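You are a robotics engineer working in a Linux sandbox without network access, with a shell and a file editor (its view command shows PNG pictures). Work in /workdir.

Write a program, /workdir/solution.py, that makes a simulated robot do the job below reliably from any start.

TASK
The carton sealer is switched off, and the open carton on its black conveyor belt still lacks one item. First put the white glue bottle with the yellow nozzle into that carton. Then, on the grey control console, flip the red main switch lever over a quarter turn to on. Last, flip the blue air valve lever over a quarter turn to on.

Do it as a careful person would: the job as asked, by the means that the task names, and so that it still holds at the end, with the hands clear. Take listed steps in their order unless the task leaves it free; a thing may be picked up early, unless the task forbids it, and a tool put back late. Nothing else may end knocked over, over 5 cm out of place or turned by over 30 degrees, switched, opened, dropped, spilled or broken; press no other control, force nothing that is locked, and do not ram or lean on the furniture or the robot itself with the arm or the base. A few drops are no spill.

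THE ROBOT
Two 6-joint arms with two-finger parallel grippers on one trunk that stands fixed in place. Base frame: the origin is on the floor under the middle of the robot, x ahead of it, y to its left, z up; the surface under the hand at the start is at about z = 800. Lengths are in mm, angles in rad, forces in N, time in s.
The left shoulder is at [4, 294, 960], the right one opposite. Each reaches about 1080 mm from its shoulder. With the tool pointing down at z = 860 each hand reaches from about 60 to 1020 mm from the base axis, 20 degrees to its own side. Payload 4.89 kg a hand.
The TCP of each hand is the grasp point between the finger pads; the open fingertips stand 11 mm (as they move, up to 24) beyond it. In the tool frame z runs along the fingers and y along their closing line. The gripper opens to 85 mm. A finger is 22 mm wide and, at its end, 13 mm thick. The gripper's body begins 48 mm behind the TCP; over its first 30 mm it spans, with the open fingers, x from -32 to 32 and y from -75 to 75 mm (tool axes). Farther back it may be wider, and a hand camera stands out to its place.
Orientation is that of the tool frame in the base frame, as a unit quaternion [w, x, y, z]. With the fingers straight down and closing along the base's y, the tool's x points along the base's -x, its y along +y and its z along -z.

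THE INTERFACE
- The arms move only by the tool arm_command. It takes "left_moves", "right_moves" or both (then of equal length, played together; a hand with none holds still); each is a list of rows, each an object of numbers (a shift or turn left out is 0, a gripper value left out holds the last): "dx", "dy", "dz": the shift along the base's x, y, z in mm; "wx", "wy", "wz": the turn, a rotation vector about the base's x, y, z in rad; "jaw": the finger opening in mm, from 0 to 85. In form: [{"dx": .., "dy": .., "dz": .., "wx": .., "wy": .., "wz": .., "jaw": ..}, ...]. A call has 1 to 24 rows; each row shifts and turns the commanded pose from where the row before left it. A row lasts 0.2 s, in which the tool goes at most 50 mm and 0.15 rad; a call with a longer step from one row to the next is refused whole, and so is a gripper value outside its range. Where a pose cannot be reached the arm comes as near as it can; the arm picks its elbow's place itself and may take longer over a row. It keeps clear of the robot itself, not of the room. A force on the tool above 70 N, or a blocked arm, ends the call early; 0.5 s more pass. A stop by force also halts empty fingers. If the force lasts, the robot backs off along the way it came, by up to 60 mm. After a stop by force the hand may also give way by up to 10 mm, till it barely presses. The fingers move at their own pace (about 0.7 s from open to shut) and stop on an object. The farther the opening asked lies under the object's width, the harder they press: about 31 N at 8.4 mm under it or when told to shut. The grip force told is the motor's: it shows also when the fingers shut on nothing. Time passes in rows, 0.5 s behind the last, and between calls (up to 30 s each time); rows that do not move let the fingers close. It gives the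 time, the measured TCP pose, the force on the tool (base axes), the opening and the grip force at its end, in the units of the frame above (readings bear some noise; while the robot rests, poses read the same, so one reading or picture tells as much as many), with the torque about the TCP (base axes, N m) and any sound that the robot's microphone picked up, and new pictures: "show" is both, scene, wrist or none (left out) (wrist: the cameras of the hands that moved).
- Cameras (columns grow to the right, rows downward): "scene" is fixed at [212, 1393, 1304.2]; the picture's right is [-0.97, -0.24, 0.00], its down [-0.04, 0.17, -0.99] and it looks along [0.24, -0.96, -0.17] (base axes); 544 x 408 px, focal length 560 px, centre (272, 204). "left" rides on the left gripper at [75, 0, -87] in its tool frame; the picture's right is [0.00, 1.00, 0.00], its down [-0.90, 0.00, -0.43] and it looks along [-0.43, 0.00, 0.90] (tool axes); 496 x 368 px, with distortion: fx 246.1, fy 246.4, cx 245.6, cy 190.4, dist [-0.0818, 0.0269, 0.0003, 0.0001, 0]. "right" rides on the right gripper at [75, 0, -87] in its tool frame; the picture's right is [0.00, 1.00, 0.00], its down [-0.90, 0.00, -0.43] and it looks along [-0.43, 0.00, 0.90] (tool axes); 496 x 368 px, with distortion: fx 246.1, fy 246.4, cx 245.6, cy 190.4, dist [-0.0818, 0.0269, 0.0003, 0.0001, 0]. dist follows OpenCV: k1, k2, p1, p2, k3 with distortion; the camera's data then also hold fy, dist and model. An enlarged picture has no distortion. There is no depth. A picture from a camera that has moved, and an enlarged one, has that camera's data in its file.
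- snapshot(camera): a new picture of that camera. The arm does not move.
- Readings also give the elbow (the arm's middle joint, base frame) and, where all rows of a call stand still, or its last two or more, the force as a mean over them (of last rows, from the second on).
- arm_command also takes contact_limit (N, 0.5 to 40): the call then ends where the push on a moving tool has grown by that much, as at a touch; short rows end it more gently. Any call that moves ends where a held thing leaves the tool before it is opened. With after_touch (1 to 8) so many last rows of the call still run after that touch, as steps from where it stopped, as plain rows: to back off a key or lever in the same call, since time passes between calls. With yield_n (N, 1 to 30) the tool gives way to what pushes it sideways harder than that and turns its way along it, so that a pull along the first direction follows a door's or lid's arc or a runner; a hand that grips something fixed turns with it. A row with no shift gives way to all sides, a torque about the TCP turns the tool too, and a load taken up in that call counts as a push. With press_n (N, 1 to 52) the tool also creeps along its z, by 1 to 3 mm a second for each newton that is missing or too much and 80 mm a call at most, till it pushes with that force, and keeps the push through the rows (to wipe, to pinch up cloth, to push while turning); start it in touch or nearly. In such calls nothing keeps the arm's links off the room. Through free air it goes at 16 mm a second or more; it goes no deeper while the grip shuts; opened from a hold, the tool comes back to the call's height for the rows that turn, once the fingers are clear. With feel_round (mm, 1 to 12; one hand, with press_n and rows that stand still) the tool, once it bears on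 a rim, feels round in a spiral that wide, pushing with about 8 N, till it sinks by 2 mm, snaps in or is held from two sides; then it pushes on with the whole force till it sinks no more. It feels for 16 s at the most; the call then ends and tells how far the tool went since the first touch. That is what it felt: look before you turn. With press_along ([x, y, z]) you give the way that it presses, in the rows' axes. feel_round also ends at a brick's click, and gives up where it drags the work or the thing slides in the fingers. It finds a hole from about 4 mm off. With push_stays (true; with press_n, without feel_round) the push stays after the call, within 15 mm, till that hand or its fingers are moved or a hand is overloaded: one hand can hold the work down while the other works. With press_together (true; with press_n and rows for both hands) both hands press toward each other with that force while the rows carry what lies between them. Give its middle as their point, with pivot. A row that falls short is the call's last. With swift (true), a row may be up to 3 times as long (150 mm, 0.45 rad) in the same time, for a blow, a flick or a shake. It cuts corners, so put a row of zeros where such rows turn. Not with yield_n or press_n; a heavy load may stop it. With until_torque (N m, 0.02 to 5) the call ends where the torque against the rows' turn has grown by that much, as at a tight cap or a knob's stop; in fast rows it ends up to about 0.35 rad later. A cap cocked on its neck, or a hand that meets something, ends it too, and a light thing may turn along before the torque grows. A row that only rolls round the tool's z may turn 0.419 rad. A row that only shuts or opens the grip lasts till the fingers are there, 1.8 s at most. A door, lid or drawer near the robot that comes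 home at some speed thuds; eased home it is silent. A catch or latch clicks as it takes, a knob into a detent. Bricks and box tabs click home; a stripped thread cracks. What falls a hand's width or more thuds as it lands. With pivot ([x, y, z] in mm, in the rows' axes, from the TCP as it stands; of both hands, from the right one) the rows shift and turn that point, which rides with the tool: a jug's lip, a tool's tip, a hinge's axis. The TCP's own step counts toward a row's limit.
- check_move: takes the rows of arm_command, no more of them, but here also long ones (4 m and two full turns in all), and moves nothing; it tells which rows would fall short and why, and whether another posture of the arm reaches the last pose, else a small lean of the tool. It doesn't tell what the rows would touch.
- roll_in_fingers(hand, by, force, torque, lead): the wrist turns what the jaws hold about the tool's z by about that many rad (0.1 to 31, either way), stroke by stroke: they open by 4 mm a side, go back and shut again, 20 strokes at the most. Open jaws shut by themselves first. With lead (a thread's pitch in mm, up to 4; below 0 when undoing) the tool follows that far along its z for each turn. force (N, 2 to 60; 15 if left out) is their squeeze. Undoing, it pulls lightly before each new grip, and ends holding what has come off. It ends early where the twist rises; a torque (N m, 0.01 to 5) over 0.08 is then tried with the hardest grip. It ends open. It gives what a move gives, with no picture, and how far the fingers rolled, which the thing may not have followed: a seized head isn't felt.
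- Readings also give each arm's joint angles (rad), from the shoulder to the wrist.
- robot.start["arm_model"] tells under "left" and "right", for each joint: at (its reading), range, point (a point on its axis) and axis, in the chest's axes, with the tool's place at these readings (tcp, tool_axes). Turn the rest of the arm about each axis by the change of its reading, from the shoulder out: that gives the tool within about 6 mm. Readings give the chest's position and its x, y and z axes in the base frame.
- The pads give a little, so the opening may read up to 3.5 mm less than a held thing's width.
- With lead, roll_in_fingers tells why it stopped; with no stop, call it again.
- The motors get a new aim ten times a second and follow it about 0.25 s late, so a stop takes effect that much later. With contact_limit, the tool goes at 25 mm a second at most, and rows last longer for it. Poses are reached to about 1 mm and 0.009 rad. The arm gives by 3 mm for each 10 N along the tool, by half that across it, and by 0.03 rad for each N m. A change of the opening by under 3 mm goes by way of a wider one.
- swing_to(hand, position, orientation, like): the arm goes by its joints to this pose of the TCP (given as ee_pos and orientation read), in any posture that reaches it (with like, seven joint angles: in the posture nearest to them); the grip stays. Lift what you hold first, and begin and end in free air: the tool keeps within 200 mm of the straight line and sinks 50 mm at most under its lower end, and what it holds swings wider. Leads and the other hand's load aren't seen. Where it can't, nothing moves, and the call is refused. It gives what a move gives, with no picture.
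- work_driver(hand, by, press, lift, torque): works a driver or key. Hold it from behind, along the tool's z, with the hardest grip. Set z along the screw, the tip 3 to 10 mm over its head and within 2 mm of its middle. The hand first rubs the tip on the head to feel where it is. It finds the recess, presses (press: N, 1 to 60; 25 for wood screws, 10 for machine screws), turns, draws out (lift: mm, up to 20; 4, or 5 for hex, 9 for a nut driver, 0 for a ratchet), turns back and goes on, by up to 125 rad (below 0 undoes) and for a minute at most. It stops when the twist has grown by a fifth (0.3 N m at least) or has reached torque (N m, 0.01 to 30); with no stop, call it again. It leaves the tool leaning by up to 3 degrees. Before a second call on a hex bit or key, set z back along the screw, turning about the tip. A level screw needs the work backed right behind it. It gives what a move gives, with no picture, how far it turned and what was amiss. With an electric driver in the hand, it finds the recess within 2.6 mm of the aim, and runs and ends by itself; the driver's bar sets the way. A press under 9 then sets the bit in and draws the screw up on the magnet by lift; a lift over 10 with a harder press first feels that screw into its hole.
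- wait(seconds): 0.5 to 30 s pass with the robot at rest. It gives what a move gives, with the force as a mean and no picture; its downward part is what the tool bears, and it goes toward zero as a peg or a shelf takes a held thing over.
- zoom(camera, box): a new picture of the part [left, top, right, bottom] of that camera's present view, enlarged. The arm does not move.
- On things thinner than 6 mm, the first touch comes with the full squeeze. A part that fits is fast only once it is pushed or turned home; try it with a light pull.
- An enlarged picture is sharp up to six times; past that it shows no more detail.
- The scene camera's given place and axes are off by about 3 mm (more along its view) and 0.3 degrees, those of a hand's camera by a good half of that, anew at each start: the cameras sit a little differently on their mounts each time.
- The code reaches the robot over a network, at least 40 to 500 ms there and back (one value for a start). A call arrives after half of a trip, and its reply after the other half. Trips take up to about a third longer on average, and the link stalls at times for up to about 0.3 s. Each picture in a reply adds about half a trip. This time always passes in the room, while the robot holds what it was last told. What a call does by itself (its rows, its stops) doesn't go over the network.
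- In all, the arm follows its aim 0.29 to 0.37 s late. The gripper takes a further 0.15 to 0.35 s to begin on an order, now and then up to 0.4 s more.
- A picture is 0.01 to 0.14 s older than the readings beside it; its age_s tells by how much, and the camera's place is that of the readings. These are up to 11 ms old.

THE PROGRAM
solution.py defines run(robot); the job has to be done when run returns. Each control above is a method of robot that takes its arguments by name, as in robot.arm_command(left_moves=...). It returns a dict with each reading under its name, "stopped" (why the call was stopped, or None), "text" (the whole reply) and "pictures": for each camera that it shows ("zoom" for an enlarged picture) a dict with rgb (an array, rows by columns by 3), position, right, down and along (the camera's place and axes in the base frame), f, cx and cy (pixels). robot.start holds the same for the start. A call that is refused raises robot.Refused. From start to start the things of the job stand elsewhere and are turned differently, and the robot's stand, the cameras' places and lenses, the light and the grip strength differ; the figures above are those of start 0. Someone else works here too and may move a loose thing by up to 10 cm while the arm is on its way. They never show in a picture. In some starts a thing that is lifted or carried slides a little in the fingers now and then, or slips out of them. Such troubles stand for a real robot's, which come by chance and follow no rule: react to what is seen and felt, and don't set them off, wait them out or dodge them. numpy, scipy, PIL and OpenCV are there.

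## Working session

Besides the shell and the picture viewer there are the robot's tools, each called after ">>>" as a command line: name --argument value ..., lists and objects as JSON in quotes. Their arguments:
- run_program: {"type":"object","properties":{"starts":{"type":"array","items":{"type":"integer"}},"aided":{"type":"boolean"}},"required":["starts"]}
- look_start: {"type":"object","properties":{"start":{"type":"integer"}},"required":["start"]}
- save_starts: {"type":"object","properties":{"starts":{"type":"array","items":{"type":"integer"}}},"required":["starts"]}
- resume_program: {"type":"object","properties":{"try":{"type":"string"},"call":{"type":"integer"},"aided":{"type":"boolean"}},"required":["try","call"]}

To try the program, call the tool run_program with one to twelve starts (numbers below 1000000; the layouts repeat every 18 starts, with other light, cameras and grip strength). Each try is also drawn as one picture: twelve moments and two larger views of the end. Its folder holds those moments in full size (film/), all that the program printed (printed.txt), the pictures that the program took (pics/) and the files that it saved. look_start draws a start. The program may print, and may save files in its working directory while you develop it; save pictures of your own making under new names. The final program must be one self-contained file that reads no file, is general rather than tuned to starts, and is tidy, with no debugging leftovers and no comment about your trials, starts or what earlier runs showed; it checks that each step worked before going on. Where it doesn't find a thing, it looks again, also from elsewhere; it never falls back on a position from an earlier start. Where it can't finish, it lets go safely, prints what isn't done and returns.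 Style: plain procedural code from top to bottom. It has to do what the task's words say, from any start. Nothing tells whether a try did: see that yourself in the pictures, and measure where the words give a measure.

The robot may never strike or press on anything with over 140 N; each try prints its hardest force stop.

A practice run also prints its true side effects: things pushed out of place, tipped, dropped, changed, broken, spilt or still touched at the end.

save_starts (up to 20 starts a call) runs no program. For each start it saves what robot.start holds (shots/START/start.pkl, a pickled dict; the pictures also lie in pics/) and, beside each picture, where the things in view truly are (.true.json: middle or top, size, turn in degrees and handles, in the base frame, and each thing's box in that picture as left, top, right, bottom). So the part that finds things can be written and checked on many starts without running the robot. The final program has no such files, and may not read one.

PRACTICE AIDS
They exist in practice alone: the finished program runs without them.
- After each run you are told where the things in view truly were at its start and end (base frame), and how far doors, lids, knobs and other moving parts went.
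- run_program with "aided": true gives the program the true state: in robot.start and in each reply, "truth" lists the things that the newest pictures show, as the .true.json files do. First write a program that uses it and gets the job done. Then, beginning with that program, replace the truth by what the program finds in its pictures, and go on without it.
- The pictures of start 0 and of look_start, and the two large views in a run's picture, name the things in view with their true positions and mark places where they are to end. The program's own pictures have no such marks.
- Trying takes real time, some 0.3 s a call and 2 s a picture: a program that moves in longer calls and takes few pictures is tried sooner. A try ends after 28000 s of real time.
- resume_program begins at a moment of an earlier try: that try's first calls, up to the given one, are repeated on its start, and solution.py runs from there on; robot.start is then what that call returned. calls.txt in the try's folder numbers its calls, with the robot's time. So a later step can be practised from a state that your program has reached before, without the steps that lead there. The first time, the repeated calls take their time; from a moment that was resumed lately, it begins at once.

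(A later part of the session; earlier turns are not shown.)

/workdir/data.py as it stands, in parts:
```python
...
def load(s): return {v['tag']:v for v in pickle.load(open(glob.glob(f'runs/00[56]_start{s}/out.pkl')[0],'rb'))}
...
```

View /workdir/runs/026_start112/film.png

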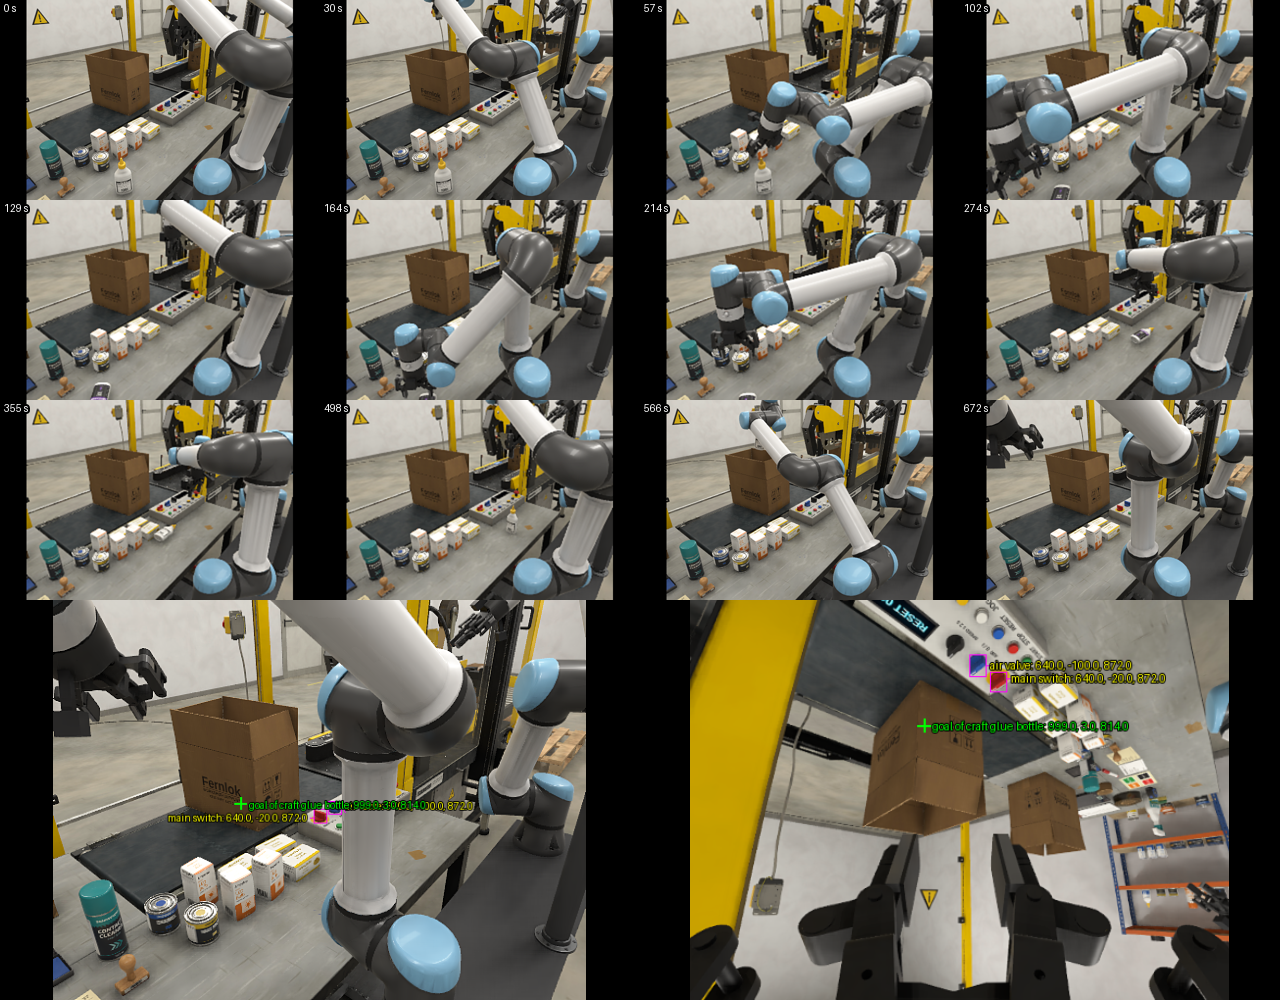

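>>> run_program --starts '[117,118,119,120,121,122,123,124,125]'

```text
start 117: the program ran to its end; ended at 181 s after 79 calls; force stops 0; side effects: none; picture: runs/027_start117/film.png
truly, at the start (base frame, mm): craft glue bottle middle [299.0, 274.0, 887.0], turned -8.0 degrees; main switch middle [590.0, -70.0, 872.0], turned to 0.0 degrees (shut 0.0, open 90.0); air valve middle [590.0, -150.0, 872.0], turned to 0.0 degrees (shut 0.0, open 90.0); arm button middle [505.0, -285.0, 866.0], slid to -0.0 (shut 0.0, open 5.0); front emergency stop middle [515.0, -405.0, 886.0], slid to 0.0 (shut 0.0, open 8.0); jog button middle [505.0, -230.0, 866.0], slid to -0.0 (shut 0.0, open 5.0); counter zero button middle [505.0, -340.0, 866.0], slid to -0.0 (shut 0.0, open 5.0); speed dial middle [590.0, -225.0, 872.0], turned to 45.0 degrees (shut 0.0, open 90.0); reset button middle [505.0, -175.0, 866.0], slid to -0.0 (shut 0.0, open 5.0); light bulb box middle [467.0, 190.0, 859.0], turned -82.0 degrees; stop button middle [505.0, -120.0, 866.0], slid to -0.0 (shut 0.0, open 5.0); leading flap of the open carton middle [848.0, -82.0, 1113.0], turned to 17.0 degrees (shut 90.0, open 0.0); light bulb box middle [472.0, 290.0, 859.0], turned -96.0 degrees; start button middle [505.0, -65.0, 866.0], slid to -0.0 (shut 0.0, open 5.0); front flap of the open carton middle [831.0, 119.0, 1120.0], turned to -2.0 degrees (shut 90.0, open 0.0); light bulb box middle [572.0, 330.0, 859.0], turned -86.0 degrees
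truly, at the end (base frame, mm): craft glue bottle middle [836.0, 5.0, 901.0], turned -6.0 degrees; open carton top [933.0, 55.0, 814.0], turned -122.0 degrees; main switch middle [590.0, -70.0, 872.0], turned to 90.0 degrees (shut 0.0, open 90.0); air valve middle [590.0, -150.0, 872.0], turned to 90.0 degrees (shut 0.0, open 90.0)
truly, parts that move: main switch turns from 0 (shut) to 90 (open) degrees: 0 at the start, 0 to 90 on the way, 90 at the end; air valve turns from 0 (shut) to 90 (open) degrees: 0 at the start, 0 to 90 on the way, 90 at the end; arm button slides from 0 (shut) to 5 (open) mm: -0 at the start, -0 to -0 on the way, -0 at the end; front emergency stop slides from 0 (shut) to 8 (open) mm: 0 at the start, 0 to 0 on the way, 0 at the end; jog button slides from 0 (shut) to 5 (open) mm: -0 at the start, -0 to -0 on the way, -0 at the end; counter zero button slides from 0 (shut) to 5 (open) mm: -0 at the start, -0 to -0 on the way, -0 at the end; speed dial turns from 0 (shut) to 90 (open) degrees: 45 at the start, 45 to 45 on the way, 45 at the end; reset button slides from 0 (shut) to 5 (open) mm: -0 at the start, -0 to -0 on the way, -0 at the end
Done.

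start 118: the program ran to its end; ended at 179 s after 79 calls; force stops 0; side effects: none; picture: runs/027_start118/film.png
truly, at the start (base frame, mm): craft glue bottle middle [389.0, 185.0, 887.0], turned 118.0 degrees; main switch middle [590.0, -70.0, 872.0], turned to 0.0 degrees (shut 0.0, open 90.0); air valve middle [590.0, -150.0, 872.0], turned to 0.0 degrees (shut 0.0, open 90.0); front emergency stop middle [515.0, -405.0, 886.0], slid to 0.0 (shut 0.0, open 8.0); arm button middle [505.0, -285.0, 866.0], slid to -0.0 (shut 0.0, open 5.0); counter zero button middle [505.0, -340.0, 866.0], slid to -0.0 (shut 0.0, open 5.0); jog button middle [505.0, -230.0, 866.0], slid to -0.0 (shut 0.0, open 5.0); leading flap of the open carton middle [823.0, -164.0, 1113.0], turned to 17.0 degrees (shut 90.0, open 0.0); speed dial middle [590.0, -225.0, 872.0], turned to 45.0 degrees (shut 0.0, open 90.0); reset button middle [505.0, -175.0, 866.0], slid to -0.0 (shut 0.0, open 5.0); stop button middle [505.0, -120.0, 866.0], slid to -0.0 (shut 0.0, open 5.0)
truly, at the end (base frame, mm): craft glue bottle middle [806.0, -86.0, 901.0], turned 168.0 degrees; main switch middle [590.0, -70.0, 872.0], turned to 90.0 degrees (shut 0.0, open 90.0); air valve middle [590.0, -150.0, 872.0], turned to 90.0 degrees (shut 0.0, open 90.0)
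truly, parts that move: main switch turns from 0 (shut) to 90 (open) degrees: 0 at the start, 0 to 90 on the way, 90 at the end; air valve turns from 0 (shut) to 90 (open) degrees: 0 at the start, 0 to 90 on the way, 90 at the end; front emergency stop slides from 0 (shut) to 8 (open) mm: 0 at the start, 0 to 0 on the way, 0 at the end; arm button slides from 0 (shut) to 5 (open) mm: -0 at the start, -0 to -0 on the way, -0 at the end; counter zero button slides from 0 (shut) to 5 (open) mm: -0 at the start, -0 to -0 on the way, -0 at the end; jog button slides from 0 (shut) to 5 (open) mm: -0 at the start, -0 to -0 on the way, -0 at the end; leading flap of the open carton turns from 90 (shut) to 0 (open) degrees: 17 at the start, 17 to 17 on the way, 17 at the end; speed dial turns from 0 (shut) to 90 (open) degrees: 45 at the start, 45 to 45 on the way, 45 at the end
Done.

start 119: the program ran to its end; ended at 177 s after 78 calls; force stops 0; side effects: none; picture: runs/027_start119/film.png
truly, at the start (base frame, mm): craft glue bottle middle [394.0, 261.0, 887.0], turned -56.0 degrees; main switch middle [640.0, -70.0, 872.0], turned to 0.0 degrees (shut 0.0, open 90.0); air valve middle [640.0, -150.0, 872.0], turned to 0.0 degrees (shut 0.0, open 90.0)
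truly, at the end (base frame, mm): craft glue bottle middle [885.0, 123.0, 901.0], turned -48.0 degrees; open carton top [989.0, 85.0, 814.0], turned -170.0 degrees; main switch middle [640.0, -70.0, 872.0], turned to 90.0 degrees (shut 0.0, open 90.0); air valve middle [640.0, -150.0, 872.0], turned to 90.0 degrees (shut 0.0, open 90.0)
truly, parts that move: main switch turns from 0 (shut) to 90 (open) degrees: 0 at the start, 0 to 90 on the way, 90 at the end; air valve turns from 0 (shut) to 90 (open) degrees: 0 at the start, 0 to 90 on the way, 90 at the end; reset button slides from 0 (shut) to 5 (open) mm: -0 at the start, -0 to -0 on the way, -0 at the end; stop button slides from 0 (shut) to 5 (open) mm: -0 at the start, -0 to -0 on the way, -0 at the end; jog button slides from 0 (shut) to 5 (open) mm: -0 at the start, -0 to -0 on the way, -0 at the end; start button slides from 0 (shut) to 5 (open) mm: -0 at the start, -0 to -0 on the way, -0 at the end; arm button slides from 0 (shut) to 5 (open) mm: -0 at the start, -0 to -0 on the way, -0 at the end; speed dial turns from 0 (shut) to 90 (open) degrees: 45 at the start, 45 to 45 on the way, 45 at the end
Done.

start 120: the program ran to its end; ended at 187 s after 80 calls; force stops 0; side effects: none; picture: runs/027_start120/film.png
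truly, at the start (base frame, mm): craft glue bottle middle [356.0, 291.0, 887.0], turned 88.0 degrees; main switch middle [590.0, -120.0, 872.0], turned to 0.0 degrees (shut 0.0, open 90.0); air valve middle [590.0, -200.0, 872.0], turned to 0.0 degrees (shut 0.0, open 90.0); jog button middle [505.0, -280.0, 866.0], slid to -0.0 (shut 0.0, open 5.0); speed dial middle [590.0, -275.0, 872.0], turned to 45.0 degrees (shut 0.0, open 90.0); arm button middle [505.0, -335.0, 866.0], slid to -0.0 (shut 0.0, open 5.0); reset button middle [505.0, -225.0, 866.0], slid to -0.0 (shut 0.0, open 5.0); counter zero button middle [505.0, -390.0, 866.0], slid to -0.0 (shut 0.0, open 5.0); stop button middle [505.0, -170.0, 866.0], slid to -0.0 (shut 0.0, open 5.0); front emergency stop middle [515.0, -455.0, 886.0], slid to 0.0 (shut 0.0, open 8.0); light bulb box middle [473.0, 140.0, 859.0], turned -82.0 degrees; start button middle [505.0, -115.0, 866.0], slid to -0.0 (shut 0.0, open 5.0); light bulb box middle [478.0, 240.0, 859.0], turned -96.0 degrees; leading flap of the open carton middle [887.0, -156.0, 1113.0], turned to 17.0 degrees (shut 90.0, open 0.0); front flap of the open carton middle [808.0, 29.0, 1120.0], turned to -2.0 degrees (shut 90.0, open 0.0); light bulb box middle [578.0, 280.0, 859.0], turned -86.0 degrees
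truly, at the end (base frame, mm): craft glue bottle middle [900.0, 115.0, 901.0], turned 102.0 degrees; open carton top [925.0, 1.0, 814.0], turned -103.0 degrees; main switch middle [590.0, -120.0, 872.0], turned to 90.0 degrees (shut 0.0, open 90.0); air valve middle [590.0, -200.0, 872.0], turned to 90.0 degrees (shut 0.0, open 90.0)
truly, parts that move: main switch turns from 0 (shut) to 90 (open) degrees: 0 at the start, 0 to 90 on the way, 90 at the end; air valve turns from 0 (shut) to 90 (open) degrees: 0 at the start, 0 to 90 on the way, 90 at the end; jog button slides from 0 (shut) to 5 (open) mm: -0 at the start, -0 to -0 on the way, -0 at the end; speed dial turns from 0 (shut) to 90 (open) degrees: 45 at the start, 45 to 45 on the way, 45 at the end; arm button slides from 0 (shut) to 5 (open) mm: -0 at the start, -0 to -0 on the way, -0 at the end; reset button slides from 0 (shut) to 5 (open) mm: -0 at the start, -0 to -0 on the way, -0 at the end; counter zero button slides from 0 (shut) to 5 (open) mm: -0 at the start, -0 to -0 on the way, -0 at the end; stop button slides from 0 (shut) to 5 (open) mm: -0 at the start, -0 to -0 on the way, -0 at the end
Done.

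start 121: the program ran to its end; ended at 183 s after 78 calls; force stops 0; side effects: none; picture: runs/027_start121/film.png
truly, at the start (base frame, mm): craft glue bottle middle [384.0, 449.0, 887.0], turned 19.0 degrees; main switch middle [590.0, -20.0, 872.0], turned to 0.0 degrees (shut 0.0, open 90.0); air valve middle [590.0, -100.0, 872.0], turned to 0.0 degrees (shut 0.0, open 90.0); reset button middle [505.0, -125.0, 866.0], slid to -0.0 (shut 0.0, open 5.0); stop button middle [505.0, -70.0, 866.0], slid to -0.0 (shut 0.0, open 5.0); jog button middle [505.0, -180.0, 866.0], slid to -0.0 (shut 0.0, open 5.0); start button middle [505.0, -15.0, 866.0], slid to -0.0 (shut 0.0, open 5.0); arm button middle [505.0, -235.0, 866.0], slid to -0.0 (shut 0.0, open 5.0); speed dial middle [590.0, -175.0, 872.0], turned to 45.0 degrees (shut 0.0, open 90.0); counter zero button middle [505.0, -290.0, 866.0], slid to -0.0 (shut 0.0, open 5.0)
truly, at the end (base frame, mm): craft glue bottle middle [804.0, 410.0, 901.0], turned 2.0 degrees; open carton top [853.0, 333.0, 814.0], turned 101.0 degrees; main switch middle [590.0, -20.0, 872.0], turned to 90.0 degrees (shut 0.0, open 90.0); air valve middle [590.0, -100.0, 872.0], turned to 90.0 degrees (shut 0.0, open 90.0)
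truly, parts that move: main switch turns from 0 (shut) to 90 (open) degrees: 0 at the start, 0 to 90 on the way, 90 at the end; air valve turns from 0 (shut) to 90 (open) degrees: 0 at the start, 0 to 90 on the way, 90 at the end; reset button slides from 0 (shut) to 5 (open) mm: -0 at the start, -0 to -0 on the way, -0 at the end; stop button slides from 0 (shut) to 5 (open) mm: -0 at the start, -0 to -0 on the way, -0 at the end; jog button slides from 0 (shut) to 5 (open) mm: -0 at the start, -0 to -0 on the way, -0 at the end; start button slides from 0 (shut) to 5 (open) mm: -0 at the start, -0 to -0 on the way, -0 at the end; arm button slides from 0 (shut) to 5 (open) mm: -0 at the start, -0 to -0 on the way, -0 at the end; speed dial turns from 0 (shut) to 90 (open) degrees: 45 at the start, 45 to 45 on the way, 45 at the end
Done.

start 122: the program ran to its end; ended at 170 s after 78 calls; force stops 0; side effects: none; picture: runs/027_start122/film.png
truly, at the start (base frame, mm): craft glue bottle middle [364.0, 144.0, 887.0], turned -121.0 degrees; main switch middle [590.0, -70.0, 872.0], turned to 0.0 degrees (shut 0.0, open 90.0); air valve middle [590.0, -150.0, 872.0], turned to 0.0 degrees (shut 0.0, open 90.0); reset button middle [505.0, -175.0, 866.0], slid to -0.0 (shut 0.0, open 5.0); stop button middle [505.0, -120.0, 866.0], slid to -0.0 (shut 0.0, open 5.0); jog button middle [505.0, -230.0, 866.0], slid to -0.0 (shut 0.0, open 5.0)
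truly, at the end (base frame, mm): craft glue bottle middle [817.0, 268.0, 901.0], turned -98.0 degrees; open carton top [863.0, 202.0, 814.0], turned -128.0 degrees; main switch middle [590.0, -70.0, 872.0], turned to 90.0 degrees (shut 0.0, open 90.0); air valve middle [590.0, -150.0, 872.0], turned to 90.0 degrees (shut 0.0, open 90.0)
truly, parts that move: main switch turns from 0 (shut) to 90 (open) degrees: 0 at the start, 0 to 90 on the way, 90 at the end; air valve turns from 0 (shut) to 90 (open) degrees: 0 at the start, 0 to 90 on the way, 90 at the end; reset button slides from 0 (shut) to 5 (open) mm: -0 at the start, -0 to -0 on the way, -0 at the end; stop button slides from 0 (shut) to 5 (open) mm: -0 at the start, -0 to -0 on the way, -0 at the end; jog button slides from 0 (shut) to 5 (open) mm: -0 at the start, -0 to -0 on the way, -0 at the end; start button slides from 0 (shut) to 5 (open) mm: -0 at the start, -0 to -0 on the way, -0 at the end; arm button slides from 0 (shut) to 5 (open) mm: -0 at the start, -0 to -0 on the way, -0 at the end; speed dial turns from 0 (shut) to 90 (open) degrees: 45 at the start, 45 to 45 on the way, 45 at the end
Done.

start 123: the program ran to its end; ended at 175 s after 78 calls; force stops 0; side effects: none; picture: runs/027_start123/film.png
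truly, at the start (base frame, mm): craft glue bottle middle [382.0, 360.0, 887.0], turned 73.0 degrees; main switch middle [590.0, -70.0, 872.0], turned to 0.0 degrees (shut 0.0, open 90.0); air valve middle [590.0, -150.0, 872.0], turned to 0.0 degrees (shut 0.0, open 90.0); front flap of the open carton middle [799.0, 159.0, 1120.0], turned to -2.0 degrees (shut 90.0, open 0.0); light bulb box middle [505.0, 230.0, 859.0], turned -82.0 degrees; light bulb box middle [510.0, 330.0, 859.0], turned -96.0 degrees
truly, at the end (base frame, mm): craft glue bottle middle [843.0, 235.0, 901.0], turned 16.0 degrees; open carton top [919.0, 148.0, 814.0], turned -95.0 degrees; main switch middle [590.0, -70.0, 872.0], turned to 90.0 degrees (shut 0.0, open 90.0); air valve middle [590.0, -150.0, 872.0], turned to 90.0 degrees (shut 0.0, open 90.0)
truly, parts that move: main switch turns from 0 (shut) to 90 (open) degrees: 0 at the start, 0 to 90 on the way, 90 at the end; air valve turns from 0 (shut) to 90 (open) degrees: 0 at the start, 0 to 90 on the way, 90 at the end; front flap of the open carton turns from 90 (shut) to 0 (open) degrees: -2 at the start, -2 to -2 on the way, -2 at the end; reset button slides from 0 (shut) to 5 (open) mm: -0 at the start, -0 to -0 on the way, -0 at the end; stop button slides from 0 (shut) to 5 (open) mm: -0 at the start, -0 to -0 on the way, -0 at the end; jog button slides from 0 (shut) to 5 (open) mm: -0 at the start, -0 to -0 on the way, -0 at the end; start button slides from 0 (shut) to 5 (open) mm: -0 at the start, -0 to -0 on the way, -0 at the end; arm button slides from 0 (shut) to 5 (open) mm: -0 at the start, -0 to -0 on the way, -0 at the end
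Done.

start 124: the program ran to its end; ended at 585 s after 248 calls; force stops 0; side effects: none; picture: runs/027_start124/film.png
truly, at the start (base frame, mm): craft glue bottle middle [250.0, 217.0, 887.0], turned 140.0 degrees; main switch middle [590.0, -70.0, 872.0], turned to 0.0 degrees (shut 0.0, open 90.0); air valve middle [590.0, -150.0, 872.0], turned to 0.0 degrees (shut 0.0, open 90.0)
truly, at the end (base frame, mm): craft glue bottle middle [800.0, -165.0, 901.0], turned 148.0 degrees; main switch middle [590.0, -70.0, 872.0], turned to 90.0 degrees (shut 0.0, open 90.0); air valve middle [590.0, -150.0, 872.0], turned to 90.0 degrees (shut 0.0, open 90.0)
truly, parts that move: main switch turns from 0 (shut) to 90 (open) degrees: 0 at the start, 0 to 90 on the way, 90 at the end; air valve turns from 0 (shut) to 90 (open) degrees: 0 at the start, 0 to 90 on the way, 90 at the end; reset button slides from 0 (shut) to 5 (open) mm: -0 at the start, -0 to -0 on the way, -0 at the end; stop button slides from 0 (shut) to 5 (open) mm: -0 at the start, -0 to -0 on the way, -0 at the end; jog button slides from 0 (shut) to 5 (open) mm: -0 at the start, -0 to -0 on the way, -0 at the end; start button slides from 0 (shut) to 5 (open) mm: -0 at the start, -0 to -0 on the way, -0 at the end; arm button slides from 0 (shut) to 5 (open) mm: -0 at the start, -0 to -0 on the way, -0 at the end; speed dial turns from 0 (shut) to 90 (open) degrees: 45 at the start, 45 to 45 on the way, 45 at the end
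Done.

start 125: the program ran to its end; ended at 155 s after 78 calls; force stops 0; side effects: none; picture: runs/027_start125/film.png
truly, at the start (base frame, mm): craft glue bottle middle [299.0, 252.0, 887.0], turned 68.0 degrees; main switch middle [590.0, -20.0, 872.0], turned to 0.0 degrees (shut 0.0, open 90.0); air valve middle [590.0, -100.0, 872.0], turned to 0.0 degrees (shut 0.0, open 90.0); front emergency stop middle [515.0, -355.0, 886.0], slid to 0.0 (shut 0.0, open 8.0); counter zero button middle [505.0, -290.0, 866.0], slid to -0.0 (shut 0.0, open 5.0); arm button middle [505.0, -235.0, 866.0], slid to -0.0 (shut 0.0, open 5.0)
truly, at the end (base frame, mm): craft glue bottle middle [853.0, 126.0, 901.0], turned 26.0 degrees; open carton top [894.0, 27.0, 814.0], turned 73.0 degrees; main switch middle [590.0, -20.0, 872.0], turned to 90.0 degrees (shut 0.0, open 90.0); air valve middle [590.0, -100.0, 872.0], turned to 90.0 degrees (shut 0.0, open 90.0)
truly, parts that move: main switch turns from 0 (shut) to 90 (open) degrees: 0 at the start, 0 to 90 on the way, 90 at the end; air valve turns from 0 (shut) to 90 (open) degrees: 0 at the start, 0 to 90 on the way, 90 at the end; front emergency stop slides from 0 (shut) to 8 (open) mm: 0 at the start, 0 to 0 on the way, 0 at the end; counter zero button slides from 0 (shut) to 5 (open) mm: -0 at the start, -0 to -0 on the way, -0 at the end; arm button slides from 0 (shut) to 5 (open) mm: -0 at the start, -0 to -0 on the way, -0 at the end; reset button slides from 0 (shut) to 5 (open) mm: -0 at the start, -0 to -0 on the way, -0 at the end; jog button slides from 0 (shut) to 5 (open) mm: -0 at the start, -0 to -0 on the way, -0 at the end; stop button slides from 0 (shut)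 to 5 (open) mm: -0 at the start, -0 to -0 on the way, -0 at the end
Done.
```

View /workdir/runs/027_start124/film.png

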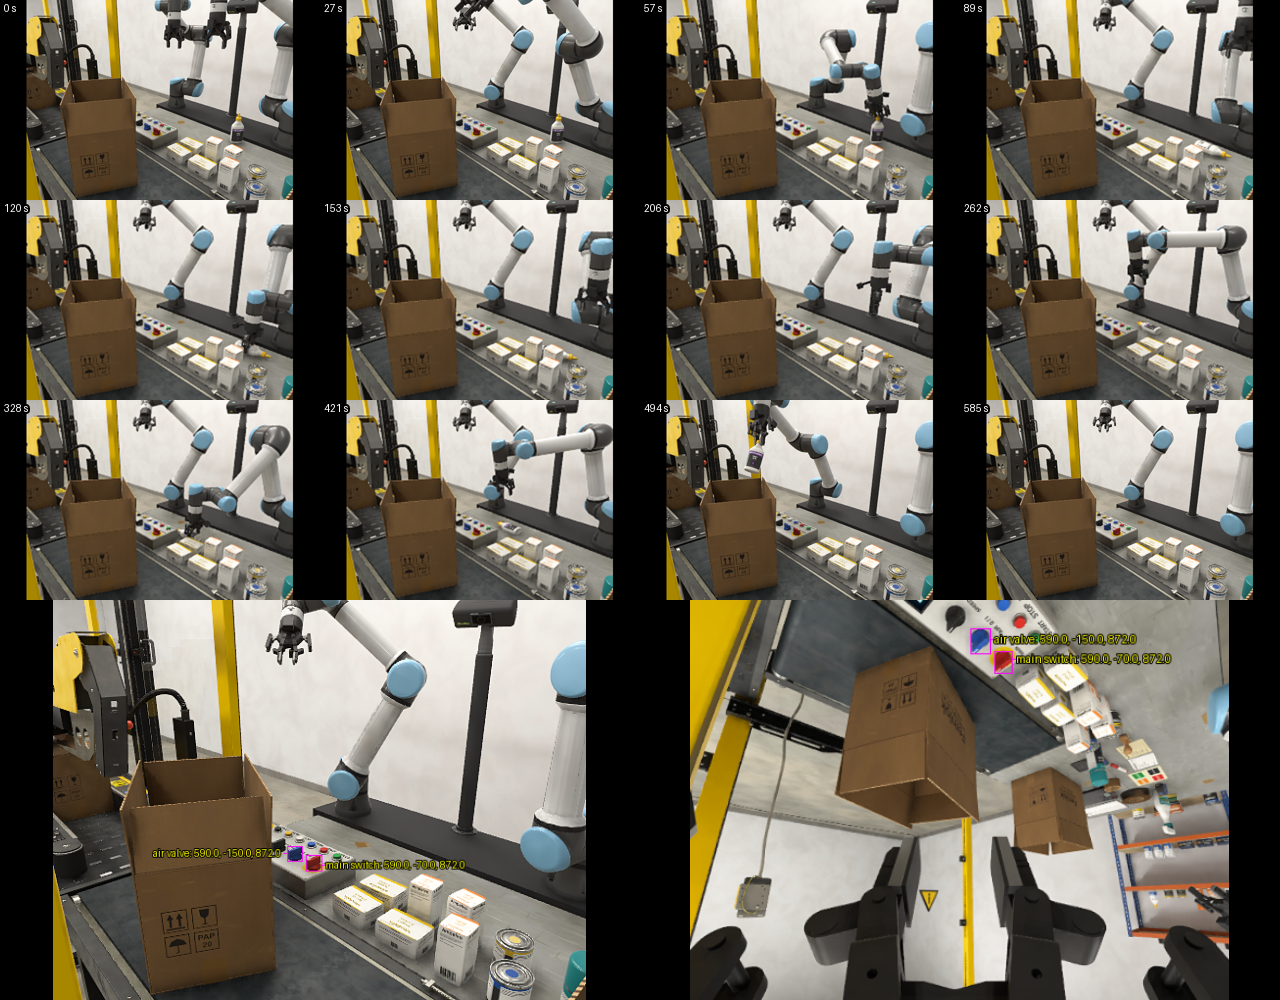

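```bash
cd /workdir && python3 - <<'E'
import json,numpy as np
L=json.load(open('layouts.json')); print(str(L['10'])[:400]); print(str(L['16'])[:400])
E
for r in 026_start109 026_start115 026_start108; do echo $r; ls runs/$r/pics | grep png | sed 's/.png//' | tr '\n' ' '; echo; done; md5sum solution.py runs/026_start108/solution.py runs/027_start125/solution.py
```

```text
{'carton': [885.0, -15.0, -113.0], 'bottle': [389.0, 185.0, 118.0], 'main': [590.0, -70.0]}
{'carton': [903.0, -81.0, 64.0], 'bottle': [250.0, 217.0, 140.0], 'main': [590.0, -70.0]}
026_start109
000_left 000_right 000_scene 002_right 007_left 010_left 012_left 015_left 016_scene 017_right 027_left 030_left 032_left 035_left 043_left 046_left 047_scene 048_right 053_left 055_left 058_left 060_left 062_left 065_left 067_left 071_scene 072_right 078_left 090_right 094_right 104_right 108_right 112_right 122_right 
026_start115
000_left 000_right 000_scene 002_right 007_left 010_left 012_left 015_left 016_scene 017_right 022_left 024_left 027_left 029_left 037_left 039_left 040_scene 041_right 046_left 048_left 051_left 053_left 055_left 058_left 060_left 062_scene 063_right 071_left 084_right 088_right 099_right 103_right 106_right 117_right 
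026_start108
000_left 000_right 000_scene 002_right 007_left 010_left 012_left 015_left 016_scene 017_right 024_left 026_left 029_left 031_left 034_left 036_left 038_left 041_scene 042_right 050_left 064_right 068_right 079_right 083_right 087_right 097_right 
cecf1dbf85ed9f6b5d9f1100d5cd79c2  solution.py
cecf1dbf85ed9f6b5d9f1100d5cd79c2  runs/026_start108/solution.py
cecf1dbf85ed9f6b5d9f1100d5cd79c2  runs/027_start125/solution.py
```

```bash
cd /workdir && python3 - <<'E'
import json,numpy as np,cv2
L=json.load(open('layouts.json'))
end={108:(852,240),109:(909,-35),110:(804,131),111:(925,193),112:(945,27),113:(824,253),114:(810,357),115:(780,47),116:(807,-14),117:(836,5),118:(806,-86),119:(885,123),120:(900,115),121:(804,410),122:(817,268),123:(843,235),124:(800,-165),125:(853,126)}
for s,p in end.items():
    x,y,a=L[str(s%18)]['carton']; a=np.radians(a); d=np.array(p)-[x,y]
    print(s,round(d@[np.cos(a),np.sin(a)]),round(d@[-np.sin(a),np.cos(a)]),end=' | ')
print('\ninner half sizes about 176 x 116')
rows=[np.hstack([cv2.imread(f'runs/{r}/pics/{n}_left.png') for n in ns]) for r,ns in (('026_start109',('035','046','078')),('026_start115',('029','039','071')))]
cv2.imwrite('view/a.png',np.vstack(rows))
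E
sed -n 33,43p runs/026_start109/calls.txt | tr '\n' ';'; echo; sed -n 27,37p runs/026_start115/calls.txt | tr '\n' ';'
```

```text
108 98 -12 | 109 50 30 | 110 -135 26 | 111 30 52 | 112 51 -30 | 113 -115 -38 | 114 -93 -78 | 115 -142 33 | 116 -122 40 | 117 94 -56 | 118 96 -45 | 119 96 -55 | 120 -105 -50 | 121 85 33 | 122 -24 -77 | 123 -79 -85 | 124 -121 56 | 125 83 68 | 
inner half sizes about 176 x 116
33 79.9 s snapshot;34 85.0 s arm_command;35 85.2 s snapshot;36 85.8 s snapshot;37 86.4 s snapshot;38 87.8 s arm_command;39 93.1 s arm_command;40 94.2 s arm_command;41 94.5 s snapshot;42 96.2 s arm_command;43 96.5 s snapshot;
27 48.7 s arm_command;28 50.4 s arm_command;29 55.3 s arm_command;30 55.4 s snapshot;31 60.2 s arm_command;32 60.2 s snapshot;33 60.5 s snapshot;34 60.8 s snapshot;35 61.9 s arm_command;36 66.6 s arm_command;37 67.5 s arm_command;
```

View /workdir/view/a.png

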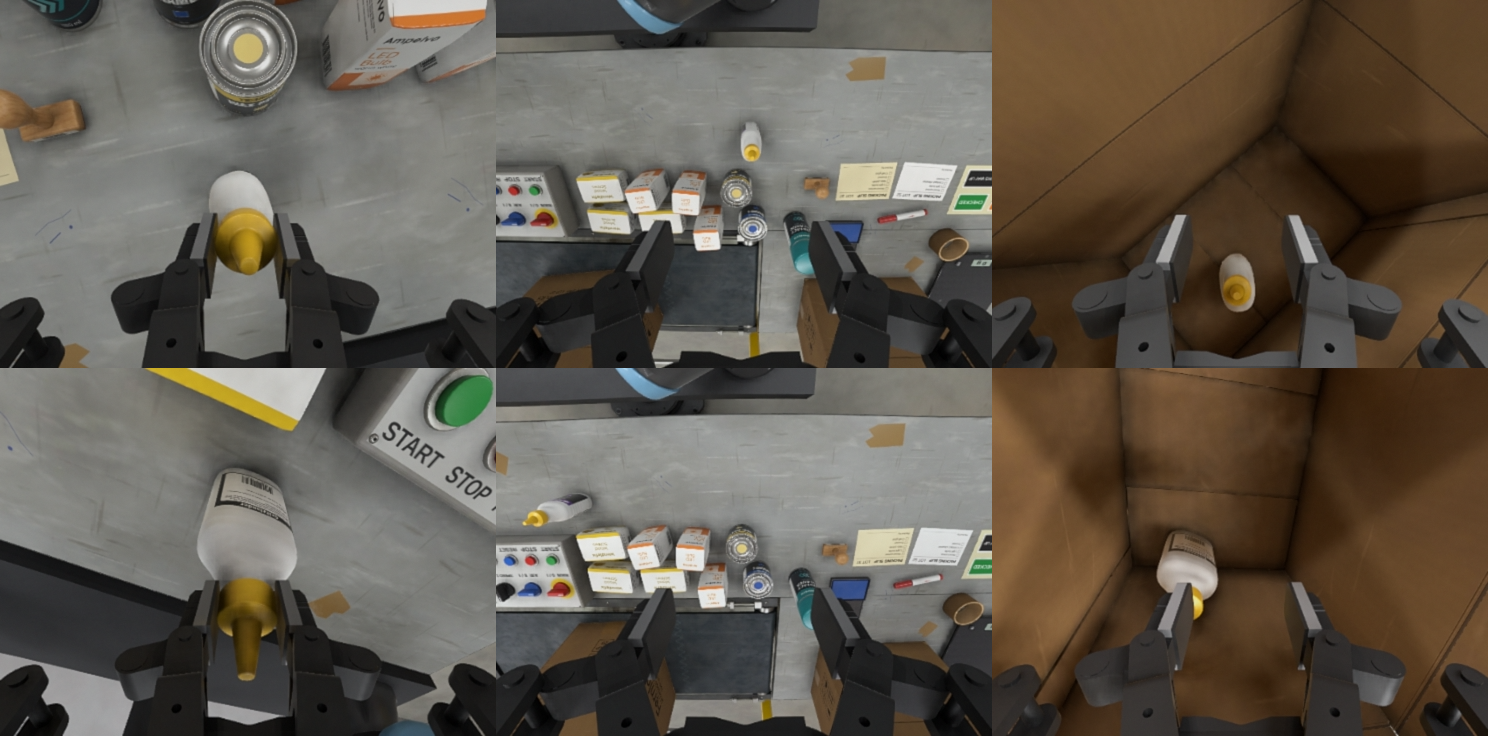

